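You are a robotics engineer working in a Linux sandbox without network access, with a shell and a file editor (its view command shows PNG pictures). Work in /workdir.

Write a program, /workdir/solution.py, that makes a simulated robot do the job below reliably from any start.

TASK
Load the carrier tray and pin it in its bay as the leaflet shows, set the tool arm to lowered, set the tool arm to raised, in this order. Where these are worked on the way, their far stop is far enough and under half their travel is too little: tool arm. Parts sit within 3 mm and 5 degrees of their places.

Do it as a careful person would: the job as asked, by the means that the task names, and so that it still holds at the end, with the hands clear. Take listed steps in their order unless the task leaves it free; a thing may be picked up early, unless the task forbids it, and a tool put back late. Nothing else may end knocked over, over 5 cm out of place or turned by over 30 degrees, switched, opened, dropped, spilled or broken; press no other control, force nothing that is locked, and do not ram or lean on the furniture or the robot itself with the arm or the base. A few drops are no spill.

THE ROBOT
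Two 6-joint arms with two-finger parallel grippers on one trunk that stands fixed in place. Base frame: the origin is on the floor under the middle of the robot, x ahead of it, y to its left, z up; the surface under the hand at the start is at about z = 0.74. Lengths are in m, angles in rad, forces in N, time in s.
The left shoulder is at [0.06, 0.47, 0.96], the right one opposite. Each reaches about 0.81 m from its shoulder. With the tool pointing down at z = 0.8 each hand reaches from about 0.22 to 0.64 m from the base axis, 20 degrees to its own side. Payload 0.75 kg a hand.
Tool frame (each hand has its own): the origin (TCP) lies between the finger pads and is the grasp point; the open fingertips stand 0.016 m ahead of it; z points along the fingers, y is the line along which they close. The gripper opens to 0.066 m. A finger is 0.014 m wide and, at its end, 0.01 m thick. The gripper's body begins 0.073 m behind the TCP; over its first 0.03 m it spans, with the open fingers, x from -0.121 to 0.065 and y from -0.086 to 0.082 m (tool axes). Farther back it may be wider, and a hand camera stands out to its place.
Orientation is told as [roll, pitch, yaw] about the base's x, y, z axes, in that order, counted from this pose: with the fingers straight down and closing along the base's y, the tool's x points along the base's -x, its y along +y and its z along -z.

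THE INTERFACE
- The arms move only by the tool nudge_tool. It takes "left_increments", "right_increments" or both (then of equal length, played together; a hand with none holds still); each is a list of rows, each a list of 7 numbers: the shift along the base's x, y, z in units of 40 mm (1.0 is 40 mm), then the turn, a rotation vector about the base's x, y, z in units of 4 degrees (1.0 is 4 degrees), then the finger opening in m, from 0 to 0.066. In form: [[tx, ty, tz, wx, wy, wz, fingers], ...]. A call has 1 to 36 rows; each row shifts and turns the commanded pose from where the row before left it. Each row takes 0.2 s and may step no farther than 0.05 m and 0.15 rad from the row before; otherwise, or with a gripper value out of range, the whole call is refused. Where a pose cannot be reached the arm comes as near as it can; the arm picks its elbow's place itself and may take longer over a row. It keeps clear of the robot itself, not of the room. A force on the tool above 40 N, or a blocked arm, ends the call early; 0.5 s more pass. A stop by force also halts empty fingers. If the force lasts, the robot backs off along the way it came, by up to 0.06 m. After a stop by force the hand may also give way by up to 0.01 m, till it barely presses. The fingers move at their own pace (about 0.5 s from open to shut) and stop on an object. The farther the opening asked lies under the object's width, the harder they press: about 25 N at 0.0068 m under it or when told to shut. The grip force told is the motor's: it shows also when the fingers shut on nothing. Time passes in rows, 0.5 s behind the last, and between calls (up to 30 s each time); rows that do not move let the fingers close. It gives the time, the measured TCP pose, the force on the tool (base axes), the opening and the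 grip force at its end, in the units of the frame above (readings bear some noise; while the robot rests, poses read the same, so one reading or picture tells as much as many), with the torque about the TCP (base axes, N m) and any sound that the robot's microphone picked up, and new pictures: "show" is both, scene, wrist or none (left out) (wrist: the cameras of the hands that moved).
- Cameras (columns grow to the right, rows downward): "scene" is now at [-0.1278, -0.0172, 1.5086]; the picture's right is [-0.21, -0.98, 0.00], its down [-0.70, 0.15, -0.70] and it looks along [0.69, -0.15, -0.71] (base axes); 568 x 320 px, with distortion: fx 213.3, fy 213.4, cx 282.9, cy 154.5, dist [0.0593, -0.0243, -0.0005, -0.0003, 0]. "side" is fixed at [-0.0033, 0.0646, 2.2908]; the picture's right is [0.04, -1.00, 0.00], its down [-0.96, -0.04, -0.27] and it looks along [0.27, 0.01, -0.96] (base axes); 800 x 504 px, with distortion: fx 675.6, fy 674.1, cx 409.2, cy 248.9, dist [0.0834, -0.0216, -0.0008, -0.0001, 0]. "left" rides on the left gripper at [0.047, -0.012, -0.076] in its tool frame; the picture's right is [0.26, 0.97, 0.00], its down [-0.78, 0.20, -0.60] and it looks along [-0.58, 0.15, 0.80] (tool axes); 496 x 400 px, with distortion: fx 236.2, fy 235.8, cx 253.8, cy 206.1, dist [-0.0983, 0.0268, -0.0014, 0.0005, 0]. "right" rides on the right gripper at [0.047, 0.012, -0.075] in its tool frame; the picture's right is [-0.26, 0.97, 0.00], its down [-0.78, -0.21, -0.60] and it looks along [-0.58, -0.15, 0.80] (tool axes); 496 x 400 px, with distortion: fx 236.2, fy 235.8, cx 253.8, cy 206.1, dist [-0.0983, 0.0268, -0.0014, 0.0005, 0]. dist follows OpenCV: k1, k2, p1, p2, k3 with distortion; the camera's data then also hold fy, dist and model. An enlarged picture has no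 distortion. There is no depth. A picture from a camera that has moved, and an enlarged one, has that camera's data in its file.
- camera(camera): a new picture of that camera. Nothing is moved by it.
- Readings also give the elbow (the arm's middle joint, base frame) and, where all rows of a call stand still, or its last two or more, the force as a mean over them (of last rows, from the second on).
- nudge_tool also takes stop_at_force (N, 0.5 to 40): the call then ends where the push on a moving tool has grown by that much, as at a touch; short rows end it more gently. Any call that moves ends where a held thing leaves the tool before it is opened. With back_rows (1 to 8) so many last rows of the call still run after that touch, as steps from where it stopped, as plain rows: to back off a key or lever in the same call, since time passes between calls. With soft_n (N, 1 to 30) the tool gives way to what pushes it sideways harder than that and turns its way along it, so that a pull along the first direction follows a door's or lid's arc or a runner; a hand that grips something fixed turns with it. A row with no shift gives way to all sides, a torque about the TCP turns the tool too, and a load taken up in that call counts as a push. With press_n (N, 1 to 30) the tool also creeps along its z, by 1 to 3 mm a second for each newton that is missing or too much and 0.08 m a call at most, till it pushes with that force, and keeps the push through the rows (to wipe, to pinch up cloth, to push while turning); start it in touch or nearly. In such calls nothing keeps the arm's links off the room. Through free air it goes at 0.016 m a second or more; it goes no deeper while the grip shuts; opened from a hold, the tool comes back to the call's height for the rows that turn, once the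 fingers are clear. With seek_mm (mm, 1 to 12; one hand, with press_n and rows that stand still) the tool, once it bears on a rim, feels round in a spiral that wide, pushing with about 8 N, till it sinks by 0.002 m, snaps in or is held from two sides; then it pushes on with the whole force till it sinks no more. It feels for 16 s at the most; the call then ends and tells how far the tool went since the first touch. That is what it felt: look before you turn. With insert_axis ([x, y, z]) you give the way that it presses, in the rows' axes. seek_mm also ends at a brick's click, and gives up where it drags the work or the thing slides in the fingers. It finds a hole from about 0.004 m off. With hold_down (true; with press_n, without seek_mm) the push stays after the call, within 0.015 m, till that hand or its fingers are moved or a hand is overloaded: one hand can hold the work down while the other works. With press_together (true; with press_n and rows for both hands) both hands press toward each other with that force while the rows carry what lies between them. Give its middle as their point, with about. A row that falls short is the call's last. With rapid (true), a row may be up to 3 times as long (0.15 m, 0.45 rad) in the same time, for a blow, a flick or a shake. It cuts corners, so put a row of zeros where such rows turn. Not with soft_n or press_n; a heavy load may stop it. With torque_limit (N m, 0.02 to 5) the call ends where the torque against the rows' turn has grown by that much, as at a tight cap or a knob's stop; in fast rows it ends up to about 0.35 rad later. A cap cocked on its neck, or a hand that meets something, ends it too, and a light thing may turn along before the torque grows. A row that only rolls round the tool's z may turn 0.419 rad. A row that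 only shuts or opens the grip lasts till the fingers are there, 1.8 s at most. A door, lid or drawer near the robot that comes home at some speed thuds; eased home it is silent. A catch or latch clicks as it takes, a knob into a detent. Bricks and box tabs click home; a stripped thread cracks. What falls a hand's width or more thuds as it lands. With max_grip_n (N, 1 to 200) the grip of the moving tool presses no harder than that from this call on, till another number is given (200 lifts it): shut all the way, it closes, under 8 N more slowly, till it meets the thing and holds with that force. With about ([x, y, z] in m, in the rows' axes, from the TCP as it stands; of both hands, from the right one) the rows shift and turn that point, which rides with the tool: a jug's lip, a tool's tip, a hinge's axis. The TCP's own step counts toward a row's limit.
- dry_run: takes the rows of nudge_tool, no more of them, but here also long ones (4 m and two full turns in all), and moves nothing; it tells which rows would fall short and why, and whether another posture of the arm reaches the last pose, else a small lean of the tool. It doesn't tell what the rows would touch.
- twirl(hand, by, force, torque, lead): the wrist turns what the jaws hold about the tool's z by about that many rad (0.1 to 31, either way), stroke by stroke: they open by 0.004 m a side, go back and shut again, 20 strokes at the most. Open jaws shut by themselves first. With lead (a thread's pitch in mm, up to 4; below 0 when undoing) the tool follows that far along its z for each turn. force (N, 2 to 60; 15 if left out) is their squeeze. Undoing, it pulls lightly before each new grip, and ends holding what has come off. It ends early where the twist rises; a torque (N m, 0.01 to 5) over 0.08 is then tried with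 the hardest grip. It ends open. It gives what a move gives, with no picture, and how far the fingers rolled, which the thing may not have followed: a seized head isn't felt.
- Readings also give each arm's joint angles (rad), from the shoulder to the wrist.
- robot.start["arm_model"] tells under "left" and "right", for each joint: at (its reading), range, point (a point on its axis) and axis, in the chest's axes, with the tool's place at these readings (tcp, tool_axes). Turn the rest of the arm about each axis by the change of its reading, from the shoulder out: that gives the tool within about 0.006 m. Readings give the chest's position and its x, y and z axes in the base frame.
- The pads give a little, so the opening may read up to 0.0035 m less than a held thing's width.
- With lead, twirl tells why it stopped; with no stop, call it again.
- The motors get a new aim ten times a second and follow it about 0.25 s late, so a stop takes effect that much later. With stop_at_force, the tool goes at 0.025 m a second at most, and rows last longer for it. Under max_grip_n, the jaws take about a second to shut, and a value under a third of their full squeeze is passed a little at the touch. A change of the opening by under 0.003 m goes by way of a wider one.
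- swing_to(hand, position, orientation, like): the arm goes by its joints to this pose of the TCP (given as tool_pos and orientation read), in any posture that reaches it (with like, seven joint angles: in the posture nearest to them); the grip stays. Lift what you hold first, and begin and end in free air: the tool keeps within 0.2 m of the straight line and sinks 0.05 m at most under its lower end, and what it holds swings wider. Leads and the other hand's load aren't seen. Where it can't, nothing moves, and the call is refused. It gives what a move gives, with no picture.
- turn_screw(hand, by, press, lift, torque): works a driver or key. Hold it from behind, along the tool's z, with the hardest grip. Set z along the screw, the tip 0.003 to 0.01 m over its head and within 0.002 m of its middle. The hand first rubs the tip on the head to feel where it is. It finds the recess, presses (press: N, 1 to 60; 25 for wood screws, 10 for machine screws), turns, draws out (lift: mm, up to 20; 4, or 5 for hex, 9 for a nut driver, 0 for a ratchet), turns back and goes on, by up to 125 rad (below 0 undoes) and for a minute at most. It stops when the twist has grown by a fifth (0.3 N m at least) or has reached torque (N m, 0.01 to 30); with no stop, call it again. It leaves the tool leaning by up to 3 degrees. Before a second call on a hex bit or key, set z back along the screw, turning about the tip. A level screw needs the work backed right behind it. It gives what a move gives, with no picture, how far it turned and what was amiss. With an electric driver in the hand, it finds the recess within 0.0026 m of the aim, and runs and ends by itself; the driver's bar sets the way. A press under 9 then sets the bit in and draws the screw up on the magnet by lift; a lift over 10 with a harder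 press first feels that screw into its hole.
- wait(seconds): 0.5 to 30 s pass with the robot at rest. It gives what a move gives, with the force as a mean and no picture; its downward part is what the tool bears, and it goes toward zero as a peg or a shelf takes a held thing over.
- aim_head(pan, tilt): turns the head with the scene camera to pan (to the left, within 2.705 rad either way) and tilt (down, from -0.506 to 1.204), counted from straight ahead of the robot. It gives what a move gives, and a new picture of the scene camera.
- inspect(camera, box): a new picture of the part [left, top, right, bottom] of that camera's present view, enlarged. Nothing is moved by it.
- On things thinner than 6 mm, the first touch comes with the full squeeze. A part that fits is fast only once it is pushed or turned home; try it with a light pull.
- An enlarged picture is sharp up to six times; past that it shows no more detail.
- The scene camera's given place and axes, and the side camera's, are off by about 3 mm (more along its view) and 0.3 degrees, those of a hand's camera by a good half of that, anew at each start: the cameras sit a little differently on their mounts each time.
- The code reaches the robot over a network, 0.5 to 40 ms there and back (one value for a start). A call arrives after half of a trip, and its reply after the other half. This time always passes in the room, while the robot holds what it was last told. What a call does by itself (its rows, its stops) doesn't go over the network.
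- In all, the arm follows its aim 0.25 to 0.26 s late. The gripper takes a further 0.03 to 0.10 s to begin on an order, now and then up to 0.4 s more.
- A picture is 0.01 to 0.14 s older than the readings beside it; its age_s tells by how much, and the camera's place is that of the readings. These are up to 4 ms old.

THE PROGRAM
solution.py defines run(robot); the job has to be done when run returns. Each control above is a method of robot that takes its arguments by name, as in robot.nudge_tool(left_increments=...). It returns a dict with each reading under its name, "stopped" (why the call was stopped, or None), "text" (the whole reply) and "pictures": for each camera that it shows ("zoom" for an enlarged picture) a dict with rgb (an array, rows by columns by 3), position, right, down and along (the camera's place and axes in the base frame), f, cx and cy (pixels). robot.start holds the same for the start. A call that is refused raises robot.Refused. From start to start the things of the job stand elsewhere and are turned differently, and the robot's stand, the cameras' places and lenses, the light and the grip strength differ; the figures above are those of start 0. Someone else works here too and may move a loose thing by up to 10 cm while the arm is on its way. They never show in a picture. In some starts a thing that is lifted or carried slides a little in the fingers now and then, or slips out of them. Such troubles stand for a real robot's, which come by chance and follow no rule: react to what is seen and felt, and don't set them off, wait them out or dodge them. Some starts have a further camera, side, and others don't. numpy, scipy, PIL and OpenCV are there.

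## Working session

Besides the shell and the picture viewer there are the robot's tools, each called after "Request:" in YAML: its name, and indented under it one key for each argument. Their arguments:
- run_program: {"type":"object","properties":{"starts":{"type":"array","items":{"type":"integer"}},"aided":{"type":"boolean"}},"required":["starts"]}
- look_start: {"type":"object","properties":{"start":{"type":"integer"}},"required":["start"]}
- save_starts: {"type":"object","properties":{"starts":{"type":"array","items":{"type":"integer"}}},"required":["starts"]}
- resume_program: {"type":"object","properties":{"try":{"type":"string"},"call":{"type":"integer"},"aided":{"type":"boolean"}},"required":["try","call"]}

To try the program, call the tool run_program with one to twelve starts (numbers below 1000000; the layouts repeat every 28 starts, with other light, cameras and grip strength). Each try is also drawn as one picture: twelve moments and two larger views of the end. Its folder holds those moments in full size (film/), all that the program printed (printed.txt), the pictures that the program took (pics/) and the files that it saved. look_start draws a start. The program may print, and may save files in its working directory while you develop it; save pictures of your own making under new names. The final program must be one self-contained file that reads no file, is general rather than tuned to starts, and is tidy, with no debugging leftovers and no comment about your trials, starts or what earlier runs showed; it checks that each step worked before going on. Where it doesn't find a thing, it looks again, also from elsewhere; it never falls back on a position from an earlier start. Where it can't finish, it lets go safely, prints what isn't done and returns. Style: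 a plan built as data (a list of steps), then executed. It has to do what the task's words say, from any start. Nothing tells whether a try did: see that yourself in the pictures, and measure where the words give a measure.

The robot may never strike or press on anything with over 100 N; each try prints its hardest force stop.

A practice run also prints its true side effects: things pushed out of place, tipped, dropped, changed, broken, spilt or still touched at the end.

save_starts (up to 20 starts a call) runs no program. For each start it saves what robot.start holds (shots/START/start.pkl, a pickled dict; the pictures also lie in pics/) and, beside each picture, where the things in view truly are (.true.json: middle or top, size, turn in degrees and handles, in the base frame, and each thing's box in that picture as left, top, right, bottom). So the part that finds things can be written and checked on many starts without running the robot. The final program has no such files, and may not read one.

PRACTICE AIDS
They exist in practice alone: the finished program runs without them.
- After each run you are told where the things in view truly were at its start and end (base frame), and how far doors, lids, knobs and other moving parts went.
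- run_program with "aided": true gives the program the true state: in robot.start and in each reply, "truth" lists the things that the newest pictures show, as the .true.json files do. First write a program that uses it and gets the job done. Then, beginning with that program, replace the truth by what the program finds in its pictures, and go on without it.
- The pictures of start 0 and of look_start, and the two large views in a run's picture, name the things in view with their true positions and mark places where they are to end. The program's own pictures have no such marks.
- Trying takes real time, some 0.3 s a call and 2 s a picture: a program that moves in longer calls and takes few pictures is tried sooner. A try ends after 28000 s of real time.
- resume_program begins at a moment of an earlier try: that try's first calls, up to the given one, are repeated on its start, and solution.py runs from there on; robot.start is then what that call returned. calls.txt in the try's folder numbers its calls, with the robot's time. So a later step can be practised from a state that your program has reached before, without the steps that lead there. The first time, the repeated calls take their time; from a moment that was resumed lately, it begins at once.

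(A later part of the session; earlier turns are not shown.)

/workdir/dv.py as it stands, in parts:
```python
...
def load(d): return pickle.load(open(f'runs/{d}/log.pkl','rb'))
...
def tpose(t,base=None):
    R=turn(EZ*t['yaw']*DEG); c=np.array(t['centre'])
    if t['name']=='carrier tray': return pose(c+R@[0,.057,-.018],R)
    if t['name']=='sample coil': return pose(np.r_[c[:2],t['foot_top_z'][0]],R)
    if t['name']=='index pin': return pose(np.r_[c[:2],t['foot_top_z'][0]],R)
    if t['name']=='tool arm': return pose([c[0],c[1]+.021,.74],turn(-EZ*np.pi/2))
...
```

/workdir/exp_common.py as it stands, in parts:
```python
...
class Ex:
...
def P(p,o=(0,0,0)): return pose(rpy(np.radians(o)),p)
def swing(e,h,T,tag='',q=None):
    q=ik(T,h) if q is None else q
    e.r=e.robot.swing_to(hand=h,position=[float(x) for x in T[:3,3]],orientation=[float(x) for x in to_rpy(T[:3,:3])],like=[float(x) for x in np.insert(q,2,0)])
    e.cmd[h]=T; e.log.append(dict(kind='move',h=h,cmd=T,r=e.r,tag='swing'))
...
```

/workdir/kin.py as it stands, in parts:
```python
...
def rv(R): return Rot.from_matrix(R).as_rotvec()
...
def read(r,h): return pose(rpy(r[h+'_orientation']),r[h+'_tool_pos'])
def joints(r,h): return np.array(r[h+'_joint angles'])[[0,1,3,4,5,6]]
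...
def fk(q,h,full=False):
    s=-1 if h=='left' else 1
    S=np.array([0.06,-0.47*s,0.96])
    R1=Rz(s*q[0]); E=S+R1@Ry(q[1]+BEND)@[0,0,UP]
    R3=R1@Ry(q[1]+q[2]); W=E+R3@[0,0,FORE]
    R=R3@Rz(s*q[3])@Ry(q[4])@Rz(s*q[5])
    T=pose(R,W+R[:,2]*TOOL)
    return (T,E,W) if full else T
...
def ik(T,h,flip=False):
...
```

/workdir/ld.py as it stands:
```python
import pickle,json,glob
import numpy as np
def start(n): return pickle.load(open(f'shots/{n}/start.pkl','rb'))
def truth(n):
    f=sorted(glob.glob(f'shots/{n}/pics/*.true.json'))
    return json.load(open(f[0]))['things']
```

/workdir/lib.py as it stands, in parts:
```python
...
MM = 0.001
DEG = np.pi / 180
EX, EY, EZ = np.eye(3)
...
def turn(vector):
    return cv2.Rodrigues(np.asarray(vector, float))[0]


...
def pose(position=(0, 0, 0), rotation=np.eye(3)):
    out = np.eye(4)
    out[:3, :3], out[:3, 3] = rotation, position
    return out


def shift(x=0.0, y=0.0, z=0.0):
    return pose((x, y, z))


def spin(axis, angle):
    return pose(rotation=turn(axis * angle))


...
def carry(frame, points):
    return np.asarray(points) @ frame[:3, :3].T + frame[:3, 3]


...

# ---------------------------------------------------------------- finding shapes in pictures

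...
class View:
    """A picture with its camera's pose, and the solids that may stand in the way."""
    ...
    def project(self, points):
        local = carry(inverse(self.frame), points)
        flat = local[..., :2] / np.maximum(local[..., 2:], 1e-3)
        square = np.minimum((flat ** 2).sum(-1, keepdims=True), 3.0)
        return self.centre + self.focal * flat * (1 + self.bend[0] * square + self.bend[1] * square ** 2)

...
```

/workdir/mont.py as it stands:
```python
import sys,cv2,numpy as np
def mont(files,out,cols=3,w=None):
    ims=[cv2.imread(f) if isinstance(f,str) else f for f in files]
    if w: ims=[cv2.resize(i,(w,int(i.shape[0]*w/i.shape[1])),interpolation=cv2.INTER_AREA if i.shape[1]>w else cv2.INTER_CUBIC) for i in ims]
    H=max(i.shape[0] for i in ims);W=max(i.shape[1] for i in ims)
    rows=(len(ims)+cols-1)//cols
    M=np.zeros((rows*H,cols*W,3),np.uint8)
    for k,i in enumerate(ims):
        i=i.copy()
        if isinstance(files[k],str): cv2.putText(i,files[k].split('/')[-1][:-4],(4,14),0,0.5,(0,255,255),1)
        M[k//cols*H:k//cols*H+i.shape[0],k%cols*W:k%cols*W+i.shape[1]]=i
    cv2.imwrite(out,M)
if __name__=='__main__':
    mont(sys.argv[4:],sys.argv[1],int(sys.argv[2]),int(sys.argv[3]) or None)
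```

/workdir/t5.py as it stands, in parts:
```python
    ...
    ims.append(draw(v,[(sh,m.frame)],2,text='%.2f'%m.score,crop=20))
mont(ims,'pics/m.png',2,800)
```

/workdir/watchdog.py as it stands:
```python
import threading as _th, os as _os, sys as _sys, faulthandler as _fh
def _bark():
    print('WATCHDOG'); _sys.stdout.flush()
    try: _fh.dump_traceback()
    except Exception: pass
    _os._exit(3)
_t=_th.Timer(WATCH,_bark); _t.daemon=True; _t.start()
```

```bash
cd /workdir; cat > t8.py <<'E'
from kin import *
np.set_printoptions(precision=1,suppress=True,linewidth=200)
for run in('009_start6','009_start16'):
    O=pickle.load(open(f'runs/{run}/log.pkl','rb'))
    for tag,t,q,m in O:
        if run=='009_start16' and tag not in('up',): continue
        A,B=fk(q,'left'),fk(m,'left')
        print(tag,t,'lag',(q-m)*1000,' cart',(B[:3,3]-A[:3,3])*1000,rv(B[:3,:3]@A[:3,:3].T)*1000)
E
python t8.py
```

```text
big 4.8 lag [ -0.6  -0.6 -18.5   5.8   3.8   2.7]  cart [-3.8  3.  -5.4] [11.9 10.8 -5.1]
wait 5.9 lag [ -3.4  -2.4 -15.2   5.7   0.5  -0.1]  cart [-4.1  1.9 -5.2] [12.9 12.5 -5.1]
wait 7.4 lag [ -3.8  -3.2 -13.4   5.7  -0.6  -0.6]  cart [-3.9  1.6 -5. ] [12.9 12.5 -5.1]
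wait 10.9 lag [ -4.   -3.4 -11.5   5.7  -0.2  -0.8]  cart [-3.4  1.2 -4.6] [11.9 10.8 -5.1]
wait 21.5 lag [-5.2 -6.5 -6.7  5.8 -2.9 -0.2]  cart [-2.9  0.4 -4.5] [12.4 11.6 -7.1]
up 22.2 lag [ -2.3  -3.  -11.1   0.1   1.   -0.9]  cart [-3.2  0.7 -4.2] [ 6.4 11.5 -1.4]
up 22.9 lag [ -0.7  -0.1 -13.6   3.1   3.5   2.7]  cart [-2.8  1.9 -3.8] [ 7.3  7.4 -4.2]
up 23.7 lag [ -0.2   2.4 -16.7   3.9   6.2   3.8]  cart [-2.9  2.4 -3.7] [ 6.9  5.2 -4.9]
up 24.4 lag [  1.3  -0.  -18.7   2.2   5.1  -0.7]  cart [-3.5  3.  -5.2] [ 8.6 10.9  1.6]
up 25.2 lag [  0.3  -0.3 -18.5   5.    4.4  -1.9]  cart [-3.5  3.2 -5.2] [11.4 10.4  0.8]
up 25.9 lag [ -0.7   2.8 -20.    7.7   5.9  -2.8]  cart [-3.5  3.4 -4.4] [12.2  6.3  0. ]
up 26.7 lag [ 1.2 -3.4 -9.9  4.8 -5.   1.6]  cart [-2.8  3.1 -4. ] [12.6 13.8 -2.3]
up 27.4 lag [ -0.2  -3.5 -10.2   7.4  -1.4   0.4]  cart [-2.3  2.8 -4.2] [13.4  9.7 -3.1]
up 28.2 lag [  0.7  -0.9 -12.9   1.9   1.8   3.4]  cart [-2.7  2.3 -3.9] [ 7.2  9.4 -3.1]
up 28.9 lag [ -0.   -0.9 -14.6   4.6   2.7   2.6]  cart [-2.9  2.6 -4.4] [ 9.8  8.8 -3.9]
up 29.6 lag [ -0.7   0.1 -15.7   7.5   3.7  -5.2]  cart [-2.8  3.  -4.3] [12.8  6.8  2.3]
up 30.4 lag [ -0.3  -3.8 -11.8   4.4  -4.4  -1.1]  cart [-3.5  2.9 -4.6] [13.6 15.2 -0.9]
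up 31.1 lag [ -0.1  -4.2 -11.7   1.8  -0.7  -0.7]  cart [-3.   2.1 -4.8] [ 9.9 13.5 -0.1]
up 31.9 lag [ -0.9  -3.7 -13.3   4.2   2.7  -2.3]  cart [-2.8  2.2 -5.1] [11.  10.2  0.2]
dn 32.6 lag [-4.3 -8.4 -6.   1.2 -4.7 -6. ]  cart [-3.3  0.2 -4.9] [11.4 16.1  0.9]
dn 33.4 lag [ -2.8 -10.7  -2.8   0.7  -7.   -6.1]  cart [-2.7  0.4 -4.9] [11.5 17.5  2.4]
dn 34.1 lag [ -1.8 -14.6   1.3  -1.6 -10.6  -3.2]  cart [-2.3  0.1 -5.3] [10.8 21.7  1.1]
dn 34.9 lag [ -3.7 -17.2   3.3   2.6  -8.1  -7.4]  cart [-1.5 -0.4 -6. ] [13.8 18.1  2.2]
dn 35.6 lag [ -3.7 -20.5   7.5  -0.2 -12.1  -8.5]  cart [-1.4 -1.  -6.1] [13.  22.2  3.9]
dn 36.4 lag [ -4.  -24.1   8.4   2.9  -8.2  -2.8]  cart [-0.3 -1.1 -7.4] [14.3 19.5 -2.7]
dn 37.1 lag [ -3.4 -27.3  11.7   0.3 -11.5  -2.3]  cart [-0.2 -1.5 -7.7] [13.5 23.6 -2. ]
dn 37.9 lag [ -0.7 -29.4   9.4  -2.5  -6.4  -1.1]  cart [ 0.4 -1.1 -9.2] [10.8 24.2  0.8]
dn 38.6 lag [  0.4 -32.2   9.2  -5.1  -8.6  -0. ]  cart [ -0.1  -0.9 -10.3] [10.9 30.1  1.6]
dn 39.3 lag [ -2.4 -35.3   7.7   1.3  -7.   -2.9]  cart [ -0.3  -0.7 -12.1] [18.  29.8 -0.4]
dn 40.1 lag [ -2.4 -38.2   9.6  -0.6  -9.   -5.1]  cart [ -0.4  -1.  -12.7] [17.9 33.4  2.4]
dn 40.8 lag [ -3.1 -37.5   7.7   0.6  -8.8  -7.7]  cart [ -0.9  -0.8 -12.9] [19.6 33.8  3.9]
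dn 41.6 lag [ -2.7 -41.2   6.4  -2.1  -7.   -7.1]  cart [ -1.1  -1.1 -14.7] [18.7 37.9  4.7]
dn 42.3 lag [ -4.  -38.4   4.3   2.7  -3.9  -4.2]  cart [ -0.9  -0.8 -14.3] [20.5 32.3 -0.9]
dn 43.1 lag [ -2.1 -40.1   5.7   0.1  -5.9  -2.4]  cart [ -0.7  -0.6 -14.5] [19.1 35.5 -0. ]
dn 43.8 lag [  1.9 -43.6  10.2  -2.2 -10.2   1.4]  cart [  0.2   0.3 -14.6] [18.2 39.6  0.8]
dn 44.6 lag [ -0.6 -39.2   3.3   1.8  -1.5  -0.5]  cart [ -0.1   0.2 -14.8] [18.9 32.3 -0.7]
dn 45.3 lag [ -1.8 -37.4   3.3  -1.2  -4.2  -2.7]  cart [ -1.   -0.5 -14.1] [16.9 34.6  1.1]
dn 46.1 lag [  0.5 -40.2   6.6  -3.9  -8.   -2.5]  cart [ -0.7  -0.3 -14.2] [15.8 38.6  4. ]
dn 46.8 lag [ -0.7 -36.5   3.5   0.5  -2.5  -0.5]  cart [ -0.3  -0.1 -13.6] [16.5 31.3 -0.5]
wait 48.4 lag [  0.  -35.6   2.3   0.5  -2.1   0.2]  cart [ -0.4   0.3 -13.6] [16.5 31.3 -0.5]
wait 51.9 lag [  0.2 -34.2  -0.1   0.5  -1.1   0.5]  cart [ -0.8   0.6 -13.7] [16.5 31.3 -0.5]
dn20 53.2 lag [  5.2 -37.4   2.5  -8.2  -5.7   7.5]  cart [ -0.7   0.9 -14.1] [10.4 39.9  0.3]
dn20 54.6 lag [ -1.2 -36.8   3.9  -0.8  -4.6   1.8]  cart [ -0.6  -0.4 -13.5] [15.1 34.4 -2.8]
dn20 55.9 lag [ -3.5 -32.1  -1.5  -1.4  -1.7  -2.1]  cart [ -1.7  -1.  -13.1] [13.  32.7 -0.9]
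dn20 57.3 lag [ -4.2 -36.1   4.6  -4.2  -6.8  -0.2]  cart [ -1.3  -2.1 -12.9] [11.2 36.8 -2.3]
dn20 58.6 lag [ -0.8 -31.8   1.1  -3.   -5.9   3.6]  cart [ -1.3  -0.4 -12.2] [11.  35.2 -3. ]
dn20 60.0 lag [ -1.7 -33.7   3.3  -3.8  -3.9   1.9]  cart [ -0.5  -1.3 -12.3] [ 8.9 33.5 -2.1]
up20 61.7 lag [  4.  -13.4 -14.5   3.3   3.9   8.4]  cart [-2.6  3.3 -9.4] [12.1 21.6 -5.7]
up20 63.5 lag [  2.1  -2.2 -12.4   5.2  -1.8   5.5]  cart [-3.1  3.2 -4.4] [11.1 13.4 -5. ]
up20 65.2 lag [  3.1  -1.6 -18.5   5.5   6.1   6.9]  cart [-3.   3.8 -5.9] [10.6 10.9 -5.8]
up20 67.0 lag [  3.2  -0.5 -18.    3.3   4.5   5.9]  cart [-3.3  3.6 -5.3] [ 8.7 11.5 -3.8]
up20 68.7 lag [  6.1   0.5 -17.9   1.2   6.5   8.8]  cart [-2.4  4.1 -4.8] [ 5.6  9.3 -3. ]
up20 70.5 lag [  1.8  -2.8 -15.7   7.2   3.2   5.2]  cart [-2.7  3.7 -5.5] [12.8 10.5 -5.7]
up20 72.2 lag [  4.1   0.5 -19.4   6.9   8.5   7.8]  cart [-2.1  4.5 -5.2] [10.2  5.9 -5.5]
up20 74.0 lag [  4.1  -2.2 -17.3   3.8   3.    5.5]  cart [-2.8  4.3 -5.6] [10.7 12.5 -2.4]
up50 75.3 lag [  4.6  -0.1 -23.8   3.6   7.8   7.6]  cart [-3.2  5.1 -6.5] [10.5 11.5 -3.1]
up50 76.6 lag [  4.6  -2.4 -16.4   6.2   1.1   7.7]  cart [-1.9  5.1 -5.3] [13.2 10.9 -4.7]
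up50 78.0 lag [  8.2   1.1 -26.8   4.5   9.9  11.3]  cart [-1.7  6.8 -6.6] [10.3  9.2 -2. ]
up50 79.3 lag [  6.   -4.8 -24.4   7.7  10.7   8.7]  cart [-1.1  6.2 -8.6] [15.3  8.7 -1.9]
up 21.9 lag [-0.7 -7.4 -5.8  5.6  2.   3.3]  cart [-0.9  1.4 -4.6] [ 9.7  7.3 -5.7]
up 22.6 lag [ 0.4 -4.3 -9.7  3.8  1.2 -3.5]  cart [-2.   2.1 -4.4] [9.6 9.6 2.7]
up 23.3 lag [ -1.   -3.1 -10.1   6.4   1.7  -6.9]  cart [-2.   2.1 -4.1] [11.4  7.3  3.9]
up 24.0 lag [ 0.6 -7.2 -7.5  4.3 -0.8 -3.3]  cart [-1.7  2.1 -5. ] [11.3 11.7  2.5]
up 24.8 lag [-1.1 -6.8 -8.3  7.   0.7 -4. ]  cart [-1.7  2.  -5. ] [13.1  9.4  0.7]
up 25.5 lag [  1.1  -3.6 -12.6  -0.5   5.8  -0. ]  cart [-2.1  1.6 -4.9] [4.7 9.2 1.6]
up 26.2 lag [  2.9  -2.9 -14.1   2.4   7.7   1.8]  cart [-1.5  2.7 -5.1] [6.5 6.9 0.9]
up 26.9 lag [  5.4  -2.4 -16.9   1.4   5.9   6. ]  cart [-2.1  4.  -5.6] [ 7.2 10.8 -0.6]
up 27.7 lag [  2.    0.1 -17.3   3.8   7.3   2.6]  cart [-2.4  3.2 -4.8] [ 7.9  6.7 -1.3]
up 28.4 lag [  3.   -2.6 -12.5   3.8   1.2   5.7]  cart [-2.1  3.4 -4.5] [ 9.5 10.1 -3.8]
up 29.1 lag [  0.9  -1.3 -13.8   6.3   2.6   3.6]  cart [-2.3  3.2 -4.3] [11.1  7.8 -4.5]
up 29.8 lag [  1.8  -5.2 -11.1   6.3   0.4  -2.1]  cart [-1.9  3.4 -5.1] [13.4 10.8  2. ]
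up 30.6 lag [  2.6  -3.3 -12.1   6.9   2.9  -2.8]  cart [-1.4  3.6 -4.7] [12.3  7.6  3.4]
up 31.3 lag [  4.4  -0.2 -15.    1.3   6.   -1. ]  cart [-1.7  3.4 -4.2] [6.  7.3 5.5]
```

```bash
cd /workdir; cat > e5.py <<'E'
def run(robot):
    e=Ex(robot); rng=np.random.default_rng(1)
    swing(e,'right',P([0.22,-0.62,1.12]))
    swing(e,'left',P([0.42,0.3,0.95],(0,0,-30)))
    q=ik(e.cmd['left'],'left'); out=[]
    def go(dq,tail=0,tag='',n=1):
        nonlocal q
        rows=[]
        for k in range(n):
            q=q+dq/n; a=e.cmd['left']; b=fk(q,'left'); e.cmd['left']=b
            rows.append([float(x) for x in list((b[:3,3]-a[:3,3])/.04)+list(np.degrees(rv(b[:3,:3]@a[:3,:3].T))/4)]+[.066])
        r=robot.nudge_tool(left_increments=rows+[[0]*6+[.066]]*tail); rec(r,tag)
    def rec(r,tag):
        m=ik(read(r,'left'),'left'); out.append((tag,r['time_s'],q.copy(),m,joints(r,'left')))
    one=np.array([1,1,-1,1,1,1.])
    go(one*.05,tag='big')
    for k in range(6): go(one*0,tag='zero')
    for k in range(4): go(one*0,tag='zeros',tail=5)
    for k in range(14): go(one*.003,tag='up')
    two=np.array([1,1,1,-1,1,-1.])
    go(two*.04,tag='big')
    for k in range(12): go(two*.003,tag='two')
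    for k in range(8): go(two*.012,tag='two4',n=4,tail=2)
    pickle.dump(out,open('log.pkl','wb'))
E
(echo "WATCH=300"; cat watchdog.py kin.py exp_common.py e5.py) > solution.py; python -m py_compile solution.py
```

```text
(no output)
```

Request:
run_program:
  starts: [6]

```text
start 6: the program crashed; ended at 27 s after 28 calls; force stops 0; side effects: none; picture: runs/010_start6/film.png
truly, at the start (base frame, m): carrier tray middle [0.446, 0.445, 0.758], turned -162.0 degrees; sample coil middle [0.39, -0.098, 0.773], turned 11.0 degrees; sample coil middle [0.387, 0.091, 0.783], turned -127.0 degrees; sample coil middle [0.413, 0.022, 0.783], turned 4.0 degrees; sample coil middle [0.544, 0.081, 0.783], turned 164.0 degrees; sample coil middle [0.675, -0.159, 0.773], turned 153.0 degrees; sample coil middle [0.29, -0.185, 0.773], turned -102.0 degrees; index pin middle [0.484, 0.225, 0.76], turned -12.0 degrees; tool arm middle [0.555, 0.029, 0.981], slid to 0.0 (shut 0.0, open 0.08); fourth feeler middle [0.533, 0.091, 0.913], slid to -0.0 (shut 0.0, open 0.007); sixth feeler middle [0.533, -0.031, 0.913], slid to -0.0 (shut 0.0, open 0.007); fifth feeler middle [0.533, 0.03, 0.913], slid to -0.0 (shut 0.0, open 0.007)
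truly, at the end (base frame, m): carrier tray middle [0.446, 0.445, 0.758], turned -162.0 degrees; sample coil middle [0.39, -0.098, 0.773], turned 11.0 degrees; sample coil middle [0.387, 0.091, 0.783], turned -127.0 degrees; sample coil middle [0.413, 0.022, 0.783], turned 4.0 degrees; sample coil middle [0.544, 0.081, 0.783], turned 164.0 degrees; sample coil middle [0.675, -0.159, 0.773], turned 153.0 degrees; sample coil middle [0.29, -0.185, 0.773], turned -102.0 degrees; index pin middle [0.484, 0.225, 0.76], turned -12.0 degrees; tool arm middle [0.555, 0.029, 0.981], slid to 0.0 (shut 0.0, open 0.08); fourth feeler middle [0.533, 0.091, 0.913], slid to -0.0 (shut 0.0, open 0.007); fifth feeler middle [0.533, 0.03, 0.913], slid to -0.0 (shut 0.0, open 0.007); leaflet middle [0.752, 0.403, 0.873], turned -100.0 degrees
truly, parts that move: tool arm slides from 0 (shut) to 80 (open) mm: 0 at the start, 0 to 0 on the way, 0 at the end; fourth feeler slides from 0 (shut) to 7 (open) mm: -0 at the start, -0 to -0 on the way, -0 at the end; sixth feeler slides from 0 (shut) to 7 (open) mm: -0 at the start, -0 to -0 on the way, -0 at the end; fifth feeler slides from 0 (shut) to 7 (open) mm: -0 at the start, -0 to -0 on the way, -0 at the end
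Traceback (most recent call last):
  File "solution.py", line 112, in run
    go(two*.04,tag='big')
    ~~^^^^^^^^^^^^^^^^^^^
  File "solution.py", line 103, in go
    r=robot.nudge_tool(left_increments=rows+[[0]*6+[.066]]*tail); rec(r,tag)
Refused: row 1 steps farther than a row can; nothing moved
```

```bash
cd /workdir; cat > t8.py <<'E'
from kin import *
np.set_printoptions(precision=1,suppress=True,linewidth=200)
for run in('010_start6',):
    O=pickle.load(open(f'runs/{run}/log.pkl','rb'))
    for tag,t,q,m,j in O:
        A,B,C=fk(q,'left'),fk(m,'left'),fk(j,'left')
        print(tag,'lag',(q-j)*1000,'ik-j',(m-j)*1000,' cart',(B[:3,3]-A[:3,3])*1000,(C[:3,3]-A[:3,3])*1000)
E
python t8.py
```

```text
Traceback (most recent call last):
  File "/workdir/t8.py", line 4, in <module>
    O=pickle.load(open(f'runs/{run}/log.pkl','rb'))
                  ~~~~^^^^^^^^^^^^^^^^^^^^^^^^^^^^
FileNotFoundError: [Errno 2] No such file or directory: 'runs/010_start6/log.pkl'
```

```bash
cd /workdir; sed -i "s/go(two\*.04,tag='big')/go(two*.04,tag='big',n=3)/" e5.py; (echo "WATCH=300"; cat watchdog.py kin.py exp_common.py e5.py) > solution.py; sed -i 's/010_start6/011_start6/' t8.py
```

```text
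(no output)
```

Request:
run_program:
  starts: [6]
  aided: true

```text
start 6: the program ran to its end; ended at 51 s after 48 calls; force stops 0; side effects: none; picture: runs/011_start6/film.png
truly, at the start (base frame, m): carrier tray middle [0.446, 0.445, 0.758], turned -162.0 degrees; sample coil middle [0.39, -0.098, 0.773], turned 11.0 degrees; sample coil middle [0.387, 0.091, 0.783], turned -127.0 degrees; sample coil middle [0.413, 0.022, 0.783], turned 4.0 degrees; sample coil middle [0.544, 0.081, 0.783], turned 164.0 degrees; sample coil middle [0.675, -0.159, 0.773], turned 153.0 degrees; sample coil middle [0.29, -0.185, 0.773], turned -102.0 degrees; index pin middle [0.484, 0.225, 0.76], turned -12.0 degrees; tool arm middle [0.555, 0.029, 0.981], slid to 0.0 (shut 0.0, open 0.08); fourth feeler middle [0.533, 0.091, 0.913], slid to -0.0 (shut 0.0, open 0.007); sixth feeler middle [0.533, -0.031, 0.913], slid to -0.0 (shut 0.0, open 0.007); fifth feeler middle [0.533, 0.03, 0.913], slid to -0.0 (shut 0.0, open 0.007)
truly, at the end (base frame, m): carrier tray middle [0.446, 0.445, 0.758], turned -162.0 degrees; sample coil middle [0.39, -0.098, 0.773], turned 11.0 degrees; sample coil middle [0.387, 0.091, 0.783], turned -127.0 degrees; sample coil middle [0.413, 0.022, 0.783], turned 4.0 degrees; sample coil middle [0.544, 0.081, 0.783], turned 164.0 degrees; sample coil middle [0.675, -0.159, 0.773], turned 153.0 degrees; sample coil middle [0.29, -0.185, 0.773], turned -102.0 degrees; index pin middle [0.484, 0.225, 0.76], turned -12.0 degrees; tool arm middle [0.555, 0.029, 0.981], slid to 0.0 (shut 0.0, open 0.08); fourth feeler middle [0.533, 0.091, 0.913], slid to -0.0 (shut 0.0, open 0.007); fifth feeler middle [0.533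, 0.03, 0.913], slid to -0.0 (shut 0.0, open 0.007)
truly, parts that move: tool arm slides from 0 (shut) to 80 (open) mm: 0 at the start, 0 to 0 on the way, 0 at the end; fourth feeler slides from 0 (shut) to 7 (open) mm: -0 at the start, -0 to -0 on the way, -0 at the end; sixth feeler slides from 0 (shut) to 7 (open) mm: -0 at the start, -0 to -0 on the way, -0 at the end; fifth feeler slides from 0 (shut) to 7 (open) mm: -0 at the start, -0 to -0 on the way, -0 at the end
```

```bash
cd /workdir; python t8.py
```

```text
big lag [ -0.8   3.4 -21.3   6.    7.5   2.6] ik-j [0.1 1.1 0.6 0.3 0.2 0. ]  cart [-4.1  3.  -5.2] [-3.8  3.  -4.6]
zero lag [ -2.8   1.4 -19.3   5.    5.5   2.6] ik-j [-0.3 -0.7  0.5 -0.6 -0.   1.7]  cart [-4.2  2.3 -4.7] [-4.2  2.1 -4.8]
zero lag [ -2.8   1.4 -18.3   5.    5.5   2.6] ik-j [-0.3 -0.1  0.3 -0.6  0.6  1.7]  cart [-4.   2.2 -4.6] [-3.9  1.9 -4.5]
zero lag [ -2.8   1.4 -18.3   5.    3.5   2.6] ik-j [-0.2 -1.1  1.2 -0.6 -3.4  1.7]  cart [-3.9  2.1 -4.5] [-4.3  2.1 -4.5]
zero lag [ -2.8   1.4 -18.3   5.    3.5   2.6] ik-j [ 0.2 -0.7 -0.1 -0.7 -2.4  0.1]  cart [-3.8  1.9 -4.3] [-4.3  2.1 -4.5]
zero lag [ -2.8   1.4 -16.3   5.    3.5   2.6] ik-j [ 0.3 -0.3  1.3 -0.7 -2.2  0.2]  cart [-3.7  1.8 -4.3] [-3.7  1.8 -4. ]
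zero lag [ -2.8   1.4 -16.3   5.    3.5   2.6] ik-j [ 0.4  0.8 -0.3 -0.7 -1.7  0.3]  cart [-3.4  1.6 -4.3] [-3.7  1.8 -4. ]
zeros lag [ -2.8  -0.6 -14.3   5.    3.5   2.6] ik-j [ 0.6 -0.5  0.1 -0.7 -0.8  0.6]  cart [-3.2  1.4 -4.1] [-3.2  1.6 -4.2]
zeros lag [ -2.8  -0.6 -14.3   5.    3.5   2.6] ik-j [ 0.2 -0.9  0.6  0.4 -2.8 -0.1]  cart [-3.   1.2 -4.1] [-3.2  1.6 -4.2]
zeros lag [ -2.8  -0.6 -12.3   5.    3.5   2.6] ik-j [ 0.3 -0.6  1.8  0.4 -2.4 -0. ]  cart [-2.9  1.1 -4. ] [-2.7  1.3 -3.7]
zeros lag [ -2.8  -0.6 -12.3   5.    3.5   2.6] ik-j [ 0.5 -0.9  2.2  0.4 -2.5  0.1]  cart [-3.   1.1 -4. ] [-2.7  1.3 -3.7]
up lag [ -1.8  -2.6 -15.3   2.    1.5   0.6] ik-j [-1.3 -1.5  1.1 -0.2 -1.8  0.2]  cart [-3.6  2.2 -4.9] [-4.   1.8 -5.2]
up lag [ -1.8  -1.6 -17.3   5.    4.5  -0.4] ik-j [-0.8 -1.4  1.1  1.2 -1.3  1.3]  cart [-3.7  2.4 -5.2] [-3.7  2.3 -5.4]
up lag [ -2.8  -0.6 -20.3   8.    7.5  -2.4] ik-j [-0.5 -1.5 -0.1  0.3 -0.1 -0.1]  cart [-3.7  2.7 -5.3] [-3.8  2.6 -5.9]
up lag [ -0.8  -2.6 -16.3  -1.    1.5   0.6] ik-j [-0.1  0.4 -0.9  0.8 -1.1  0.4]  cart [-3.9  1.4 -5.4] [-4.3  1.8 -5.4]
up lag [  0.2  -2.6 -13.3   2.    3.5   1.6] ik-j [-0.1 -0.8  2.8  1.  -0.8  0.5]  cart [-3.3  2.2 -5.1] [-2.7  2.  -4.7]
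up lag [  1.2   0.4 -15.3   3.   -0.5   2.6] ik-j [-1.   1.2 -0.9 -0.  -1.1 -0.3]  cart [-2.9  3.3 -4.2] [-3.5  3.2 -4. ]
up lag [  2.2  -2.6 -12.3   6.    2.5   4.6] ik-j [-0.4 -0.9  0.3  0.2 -0.5  1.3]  cart [-1.7  3.4 -4.2] [-1.8  3.3 -4.5]
up lag [ 4.2 -7.6 -5.3  4.  -7.5  5.6] ik-j [ 1.  -1.2  0.5  0.4 -2.4  1.1]  cart [-1.5  3.1 -4.1] [-1.6  3.7 -4.4]
up lag [ 1.2 -4.6 -6.3  5.  -4.5  4.6] ik-j [ 0.2 -1.5  3.3 -1.3 -3.1  0.2]  cart [-2.   3.  -3.9] [-1.8  2.7 -3.5]
up lag [-0.8 -3.6 -9.3  7.  -1.5 -2.4] ik-j [ 0.5 -0.3  1.9 -1.3 -2.6  0.3]  cart [-2.3  2.5 -4.5] [-2.2  2.5 -4. ]
up lag [ 2.2 -5.6 -9.3  3.   0.5  2.6] ik-j [ 0.8 -1.4  1.4 -0.9 -2.1  2. ]  cart [-1.7  2.5 -4.6] [-1.7  2.6 -4.8]
up lag [ 0.2 -6.6 -5.3  6.  -2.5  1.6] ik-j [ 0.7 -1.4  2.  -0.7 -2.9  1.2]  cart [-1.4  2.1 -4.1] [-1.3  2.2 -4.1]
up lag [-0.8 -3.6 -8.3  9.   0.5  3.6] ik-j [-0.2 -0.4  0.5 -0.4 -2.6  3.2]  cart [-1.   2.4 -3.8] [-1.4  2.5 -3.8]
up lag [ 1.2 -8.6 -5.3  6.  -3.5  6.6] ik-j [ 0.5 -0.8  1.8 -1.2 -1.6  2.4]  cart [-1.5  2.8 -5.1] [-1.3  2.7 -4.9]
big lag [ 1.2 -5.6  7.7 -4.   3.5 -4.4] ik-j [-0.3 -0.1  1.1  0.2 -2.3  1.1]  cart [ 2.4 -1.8 -0.8] [ 2.2 -1.8 -0.4]
two lag [ 0.2 -4.6  3.7 -2.  -0.5 -5.4] ik-j [-0.1 -0.6 -0.1  0.2 -2.6  1.8]  cart [ 1.  -1.1 -0.7] [ 0.5 -0.7 -0.9]
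two lag [ 1.2 -4.6  3.7 -3.   2.5 -5.4] ik-j [-1.  -1.3  2.8  0.7 -1.5 -0.6]  cart [ 0.8 -0.4 -1.2] [ 1.1 -0.9 -1. ]
two lag [-0.8 -3.6  2.7  1.   3.5 -4.4] ik-j [ 0.8  0.4 -0.2  0.4 -1.3  0.7]  cart [ 1.1 -1.3 -1.1] [ 1.  -0.8 -0.9]
two lag [ 0.2 -5.6  5.7  0.   1.5 -4.4] ik-j [-1.4  0.4  1.8  1.8 -1.  -0.9]  cart [ 1.3 -0.6 -1.5] [ 1.5 -0.9 -0.9]
two lag [ 3.2 -8.6  5.7 -1.  -2.5 -3.4] ik-j [-0.7 -2.9  3.3  0.5 -3.2  0.8]  cart [ 1.2  0.6 -1.6] [ 1.3  0.3 -1.8]
two lag [ 1.2 -6.6  4.7  3.   0.5 -3.4] ik-j [ 0.3 -0.6  0.9  0.6 -2.2 -0.7]  cart [ 1.6 -0.1 -1.6] [ 1.6  0.2 -1.5]
two lag [ 4.2 -5.6  4.7 -2.   2.5  0.6] ik-j [ 0.4 -0.5  0.2 -0.6 -0.2 -0.3]  cart [ 2. -0. -1.] [ 2.   0.  -1.2]
two lag [ 5.2 -7.6  7.7 -2.  -0.5 -2.4] ik-j [ 0.9 -0.3  1.3 -0.1 -0.6  0.9]  cart [ 2.1  0.  -1.3] [ 2.5  0.2 -1.1]
two lag [ 3.2 -4.6  6.7  1.  -0.5 -1.4] ik-j [-0.8 -1.3  2.4  1.  -2.8  0.3]  cart [ 2.2  0.3 -0.4] [ 2.3  0.1 -0.2]
two lag [ 4.2 -3.6  3.7  1.   0.5  2.6] ik-j [ 0.2 -1.4  1.8 -0.6 -2.1  1.6]  cart [ 1.8  0.9 -0.6] [ 1.9  0.8 -0.6]
two lag [ 6.2 -5.6  4.7 -2.   1.5  2.6] ik-j [ 0.2 -0.5  1.9 -0.5 -0.9  1.1]  cart [ 1.9  1.  -1.4] [ 2.3  0.7 -1.2]
two lag [ 2.2 -2.6  3.7  0.   3.5  1.6] ik-j [ 0.1  0.5  0.3  0.2 -0.5  0.9]  cart [ 1.8 -0.3 -0.7] [ 1.8 -0.3 -0.4]
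two4 lag [ 0.2 -8.6 10.7 -3.  -2.5 -3.4] ik-j [-0.8 -1.   2.3  0.3 -2.1 -0.8]  cart [ 1.6 -1.5 -1. ] [ 1.7 -1.8 -0.8]
two4 lag [ 3.2 -3.6  3.7  1.   0.5 -1.4] ik-j [ 0.5 -1.9  0.6  0.8 -2.2  1.7]  cart [ 1.7 -0.1 -0.2] [ 1.6  0.4 -0.6]
two4 lag [ 1.2 -3.6  4.7 -4.   0.5  0.6] ik-j [-0.1 -0.7  1.1  0.3 -2.1  1.8]  cart [ 0.9 -1.2 -0.6] [ 0.8 -1.1 -0.5]
two4 lag [ 4.2 -3.6  8.7 -4.   0.5  0.6] ik-j [-0.1  0.7  0.5 -0.3 -0.4  0.4]  cart [ 2.5 -1.  -0.2] [ 2.5 -1.1  0.2]
two4 lag [ 2.2 -3.6  6.7 -2.  -3.5  2.6] ik-j [-0.3 -0.8  1.3 -0.1 -2.6  0.9]  cart [ 1.4 -0.5  0. ] [ 1.2 -0.6  0.2]
two4 lag [ 2.2 -4.6  0.7  0.   1.5 -2.4] ik-j [-0.   0.7 -0.1  0.6 -1.8  1.5]  cart [ 0.6  0.3 -1.9] [ 0.5  0.5 -1.5]
two4 lag [ 4.2 -2.6  5.7 -5.   1.5 -3.4] ik-j [ 1.3  0.1 -0.2  0.1 -0.5  1.6]  cart [ 1.5 -1.4 -0.3] [ 1.6 -0.9 -0.3]
two4 lag [ 3.2 -4.6  7.7 -3.  -0.5 -0.4] ik-j [-0.7  0.5  0.8 -0.1 -0.7  0. ]  cart [ 1.8 -0.7 -0.8] [ 1.8 -1.  -0.4]
```

```bash
cd /workdir; cat > t9.py <<'E'
import ld,numpy as np
for n in range(28):
    T=ld.truth(n); s=''
    import glob,json
    A={}
    for f in glob.glob(f'shots/{n}/pics/*.true.json'):
        for t in json.load(open(f))['things']: A[(t['name'],tuple(t['centre']))]=t
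    b=[t for t in A.values() if t['name']=='tool arm'][0]['centre']
    l=[t for t in A.values() if t['name']=='leaflet']
    tr=[t for t in A.values() if t['name']=='carrier tray'][0]
    print(n,b[:2],[(t['centre'],t['yaw'],t['size']) for t in l],tr['centre'][:2],tr['yaw'],{t['name'] for t in A.values()}-{'tool arm','leaflet','carrier tray','sample coil','index pin'} if n<2 else '')
E
python t9.py; cat rect.py ov.py | head -60
```

```text
0 [0.505, -0.021] [] [0.461, 0.252] 53.0 {'fourth feeler'}
1 [0.505, -0.121] [] [0.462, 0.179] -166.0 set()
2 [0.555, -0.071] [] [0.494, 0.253] 122.0 
3 [0.505, -0.021] [] [0.448, 0.33] -176.0 
4 [0.555, 0.029] [] [0.457, 0.352] -18.0 
5 [0.505, -0.021] [] [0.454, 0.314] -78.0 
6 [0.555, 0.029] [] [0.446, 0.445] -162.0 
7 [0.505, -0.021] [] [0.505, 0.3] 31.0 
8 [0.505, -0.021] [] [0.419, 0.293] 5.0 
9 [0.555, 0.029] [] [0.512, 0.467] -174.0 
10 [0.555, 0.029] [] [0.417, 0.353] 168.0 
11 [0.505, -0.021] [] [0.465, 0.381] -162.0 
12 [0.505, -0.121] [] [0.385, 0.235] -100.0 
13 [0.555, 0.029] [] [0.421, 0.426] -174.0 
14 [0.555, 0.029] [] [0.504, 0.417] -82.0 
15 [0.555, 0.029] [] [0.494, 0.433] -76.0 
16 [0.555, 0.029] [] [0.429, 0.396] 137.0 
17 [0.505, -0.071] [] [0.451, 0.259] -116.0 
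18 [0.505, -0.021] [] [0.38, 0.305] 159.0 
19 [0.505, -0.021] [] [0.425, 0.266] 19.0 
20 [0.555, 0.029] [] [0.438, 0.342] 162.0 
21 [0.555, 0.029] [] [0.456, 0.363] 38.0 
22 [0.555, 0.029] [] [0.527, 0.31] -45.0 
23 [0.555, -0.071] [] [0.467, 0.244] 112.0 
24 [0.505, -0.021] [] [0.403, 0.338] -112.0 
25 [0.555, 0.029] [] [0.489, 0.37] 112.0 
26 [0.505, -0.021] [] [0.372, 0.296] 165.0 
27 [0.555, 0.029] [] [0.45, 0.326] 107.0 
from kin import *
import cv2
def rect(pic,T,xr,yr,res=0.00025,grid=0.01,lab=2):
    xs=np.arange(xr[0],xr[1],res); ys=np.arange(yr[1],yr[0],-res)
    X,Y=np.meshgrid(xs,ys); Pn=np.stack([X,Y,0*X],-1)@T[:3,:3].T+T[:3,3]
    uv=proj(pic,Pn).astype(np.float32)
    im=cv2.remap(pic['rgb'][...,::-1].copy(),uv[...,0],uv[...,1],cv2.INTER_CUBIC)
    o=im.copy()
    for k in range(int(np.ceil(xr[0]/grid)),int(xr[1]/grid)+1):
        u=int(round((k*grid-xr[0])/res)); cv2.line(o,(u,0),(u,len(ys)),(0,0,255) if k==0 else (255,0,255),1)
        if k%lab==0: cv2.putText(im,str(round(k*grid*1000)),(u+1,10),0,.35,(0,255,255),1);cv2.putText(o,str(round(k*grid*1000)),(u+1,10),0,.35,(0,255,255),1)
    for k in range(int(np.ceil(yr[0]/grid)),int(yr[1]/grid)+1):
        v=int(round((yr[1]-k*grid)/res)); cv2.line(o,(0,v),(len(xs),v),(0,0,255) if k==0 else (255,0,255),1)
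        if k%lab==0: cv2.putText(im,str(round(k*grid*1000)),(1,v-1),0,.35,(0,255,255),1);cv2.putText(o,str(round(k*grid*1000)),(1,v-1),0,.35,(0,255,255),1)
    return cv2.addWeighted(im,.75,o,.25,0)
def load(d): return pickle.load(open(f'runs/{d}/log.pkl','rb'))
from rect import *
import itertools
def wire(im,pic,T,lo,hi,col=(0,255,255),s=1):
    c=np.array(list(itertools.product(*zip(lo,hi))))
    uv=proj(pic,c@T[:3,:3].T+T[:3,3])*s+(s-1)/2
    for i in range(8):
        for b in(1,2,4):
            if not i&b: cv2.line(im,tuple(np.int32(uv[i]*16)),tuple(np.int32(uv[i|b]*16)),col,1,cv2.LINE_AA,4)
def img(pic,s=1,gamma=1):
    im=pic['rgb'][...,::-1].copy()
    if gamma!=1: im=(255*(im/255.)**gamma).astype(np.uint8)
    return cv2.resize(im,None,fx=s,fy=s,interpolation=cv2.INTER_CUBIC) if s!=1 else im
```

```bash
cd /workdir; cat > t9.py <<'E'
from dv import *
import ld
ims=[]
for n in (1,16,9,12,8,22):
    s=ld.start(n); v=View(s['pictures']['side']); b=[t for t in ld.truth(n) if t['name']=='tool arm']
    import glob,json
    b=[t for f in glob.glob(f'shots/{n}/pics/*.true.json') for t in json.load(open(f))['things'] if t['name']=='tool arm'][0]
    B=tpose(b)
    X,Y=np.meshgrid(np.arange(-720,600,2.),np.arange(460,-560,-2.)); uv=v.project(carry(B,np.stack([X,Y,0*X],-1)*MM)).astype(np.float32)
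    im=cv2.remap(v.rgb[...,::-1].copy(),uv,None,cv2.INTER_CUBIC); o=im.copy()
    for x in range(-700,600,100): cv2.line(o,((x+720)//2,0),((x+720)//2,600),(255,0,255)); cv2.putText(im,str(x),((x+720)//2,10),0,.35,(0,255,255))
    for y in range(-500,460,100): cv2.line(o,(0,(460-y)//2),(700,(460-y)//2),(255,0,255)); cv2.putText(im,str(y),(0,(460-y)//2),0,.35,(0,255,255))
    im=cv2.addWeighted(im,.8,o,.2,0); cv2.putText(im,str(n),(600,490),0,.8,(0,255,255)); ims.append(im)
mont(ims,'pics/m.png',3,660)
E
rm -f pics/m.png; python t9.py
```

```text
Traceback (most recent call last):
  File "/workdir/t9.py", line 8, in <module>
    B=tpose(b)
  File "/workdir/dv.py", line 18, in tpose
    R=turn(EZ*t['yaw']*DEG); c=np.array(t['centre'])
              ~^^^^^^^
KeyError: 'yaw'
```

View /workdir/pics/m.png

```text
The path /workdir/pics/m.png does not exist. Please provide a valid path.
```

```bash
cd /workdir; sed -i "s/t\['yaw'\]\*DEG/t.get('yaw',0)*DEG/" dv.py; python t9.py
```

```text
(no output)
```

View /workdir/pics/m.png

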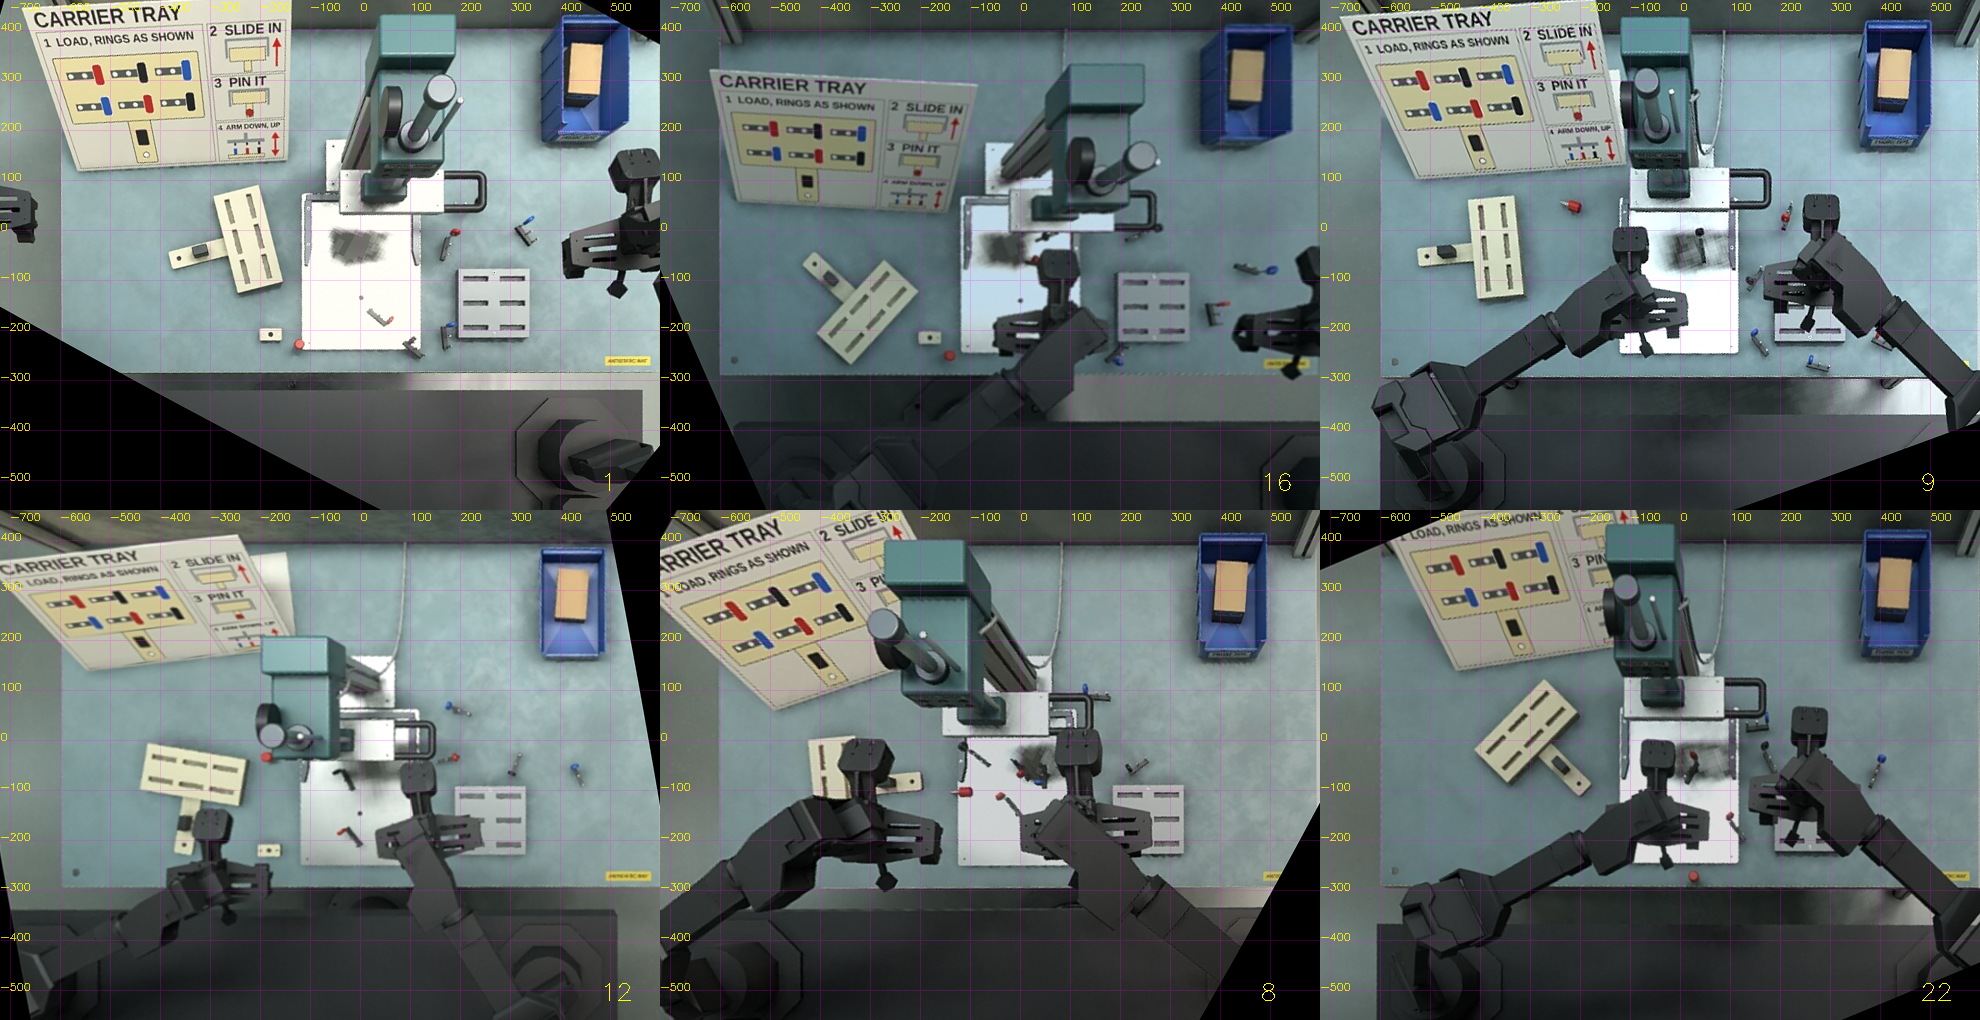

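```bash
cd /workdir; cat > t9.py <<'E'
from dv import *
ims=[]
for n in (1,7,9,8):
    L=load(f'006_start{n}')
    print([(e['tag'],e['cam']) for e in L if e['kind']=='pic']) if n==1 else 0
    e=[e for e in L if e['kind']=='pic' and 'leaf' in e['tag']][0]
    t=[t for t in e['truth'] if t['name']=='leaflet'][0]; print(t)
    R=turn(EZ*t['yaw']*DEG); F=pose(np.r_[t['centre'][:2],.74],R)@shift(0,-t['size'][1]/2,0)@spin(EX,60*DEG)
    v=View(e['pic'])
    X,Y=np.meshgrid(np.arange(-240,240,.5),np.arange(330,-30,-.5)); uv=v.project(carry(F,np.stack([X,Y,0*X],-1)*MM)).astype(np.float32)
    im=cv2.remap(v.rgb[...,::-1].copy(),uv,None,cv2.INTER_CUBIC); o=im.copy()
    for x in range(-200,240,50): cv2.line(o,((x+240)*2,0),((x+240)*2,900),(255,0,255)); cv2.putText(im,str(x),((x+240)*2,10),0,.45,(0,0,255))
    for y in range(0,330,50): cv2.line(o,(0,(330-y)*2),(1000,(330-y)*2),(255,0,255)); cv2.putText(im,str(y),(0,(330-y)*2),0,.45,(0,0,255))
    ims.append(cv2.addWeighted(im,.7,o,.3,0))
mont(ims,'pics/m.png',2,800)
E
rm -f pics/m.png; python t9.py
```

```text
[('over', 'scene'), ('tile', 'scene'), ('tile', 'scene'), ('tile', 'scene'), ('tile', 'scene'), ('tile', 'scene'), ('tile', 'scene'), ('machine', 'scene'), ('leaflet', 'scene')]Traceback (most recent call last):
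  File "/workdir/t9.py", line 7, in <module>
    t=[t for t in e['truth'] if t['name']=='leaflet'][0]; print(t)
      ~~~~~~~~~~~~~~~~~~~~~~~~~~~~~~~~~~~~~~~~~~~~~~~^^^
IndexError: list index out of range
```

View /workdir/pics/m.png

```text
The path /workdir/pics/m.png does not exist. Please provide a valid path.
```

```bash
cd /workdir; cat > t9.py <<'E'
from dv import *
import ld
ims=[]
for n,c,yaw in ((6,(.752,.403),-100),(16,(.695,.398),-93)):
  for cam in('side','scene'):
    R=turn(EZ*yaw*DEG); F=pose(np.r_[c,.74],R)@shift(0,-.193/2,0)@spin(EX,62*DEG)
    v=View(ld.start(n)['pictures'][cam])
    X,Y=np.meshgrid(np.arange(-240,240,.5),np.arange(330,-30,-.5)); uv=v.project(carry(F,np.stack([X,Y,0*X],-1)*MM)).astype(np.float32)
    im=cv2.remap(v.rgb[...,::-1].copy(),uv,None,cv2.INTER_CUBIC); o=im.copy()
    for x in range(-200,240,50): cv2.line(o,((x+240)*2,0),((x+240)*2,900),(255,0,255)); cv2.putText(im,str(x),((x+240)*2,10),0,.45,(0,0,255))
    for y in range(0,330,50): cv2.line(o,(0,(330-y)*2),(1000,(330-y)*2),(255,0,255)); cv2.putText(im,str(y),(0,(330-y)*2),0,.45,(0,0,255))
    ims.append(cv2.addWeighted(im,.7,o,.3,0))
mont(ims,'pics/m.png',2,720)
E
rm -f pics/m.png; python t9.py
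```

```text
(no output)
```

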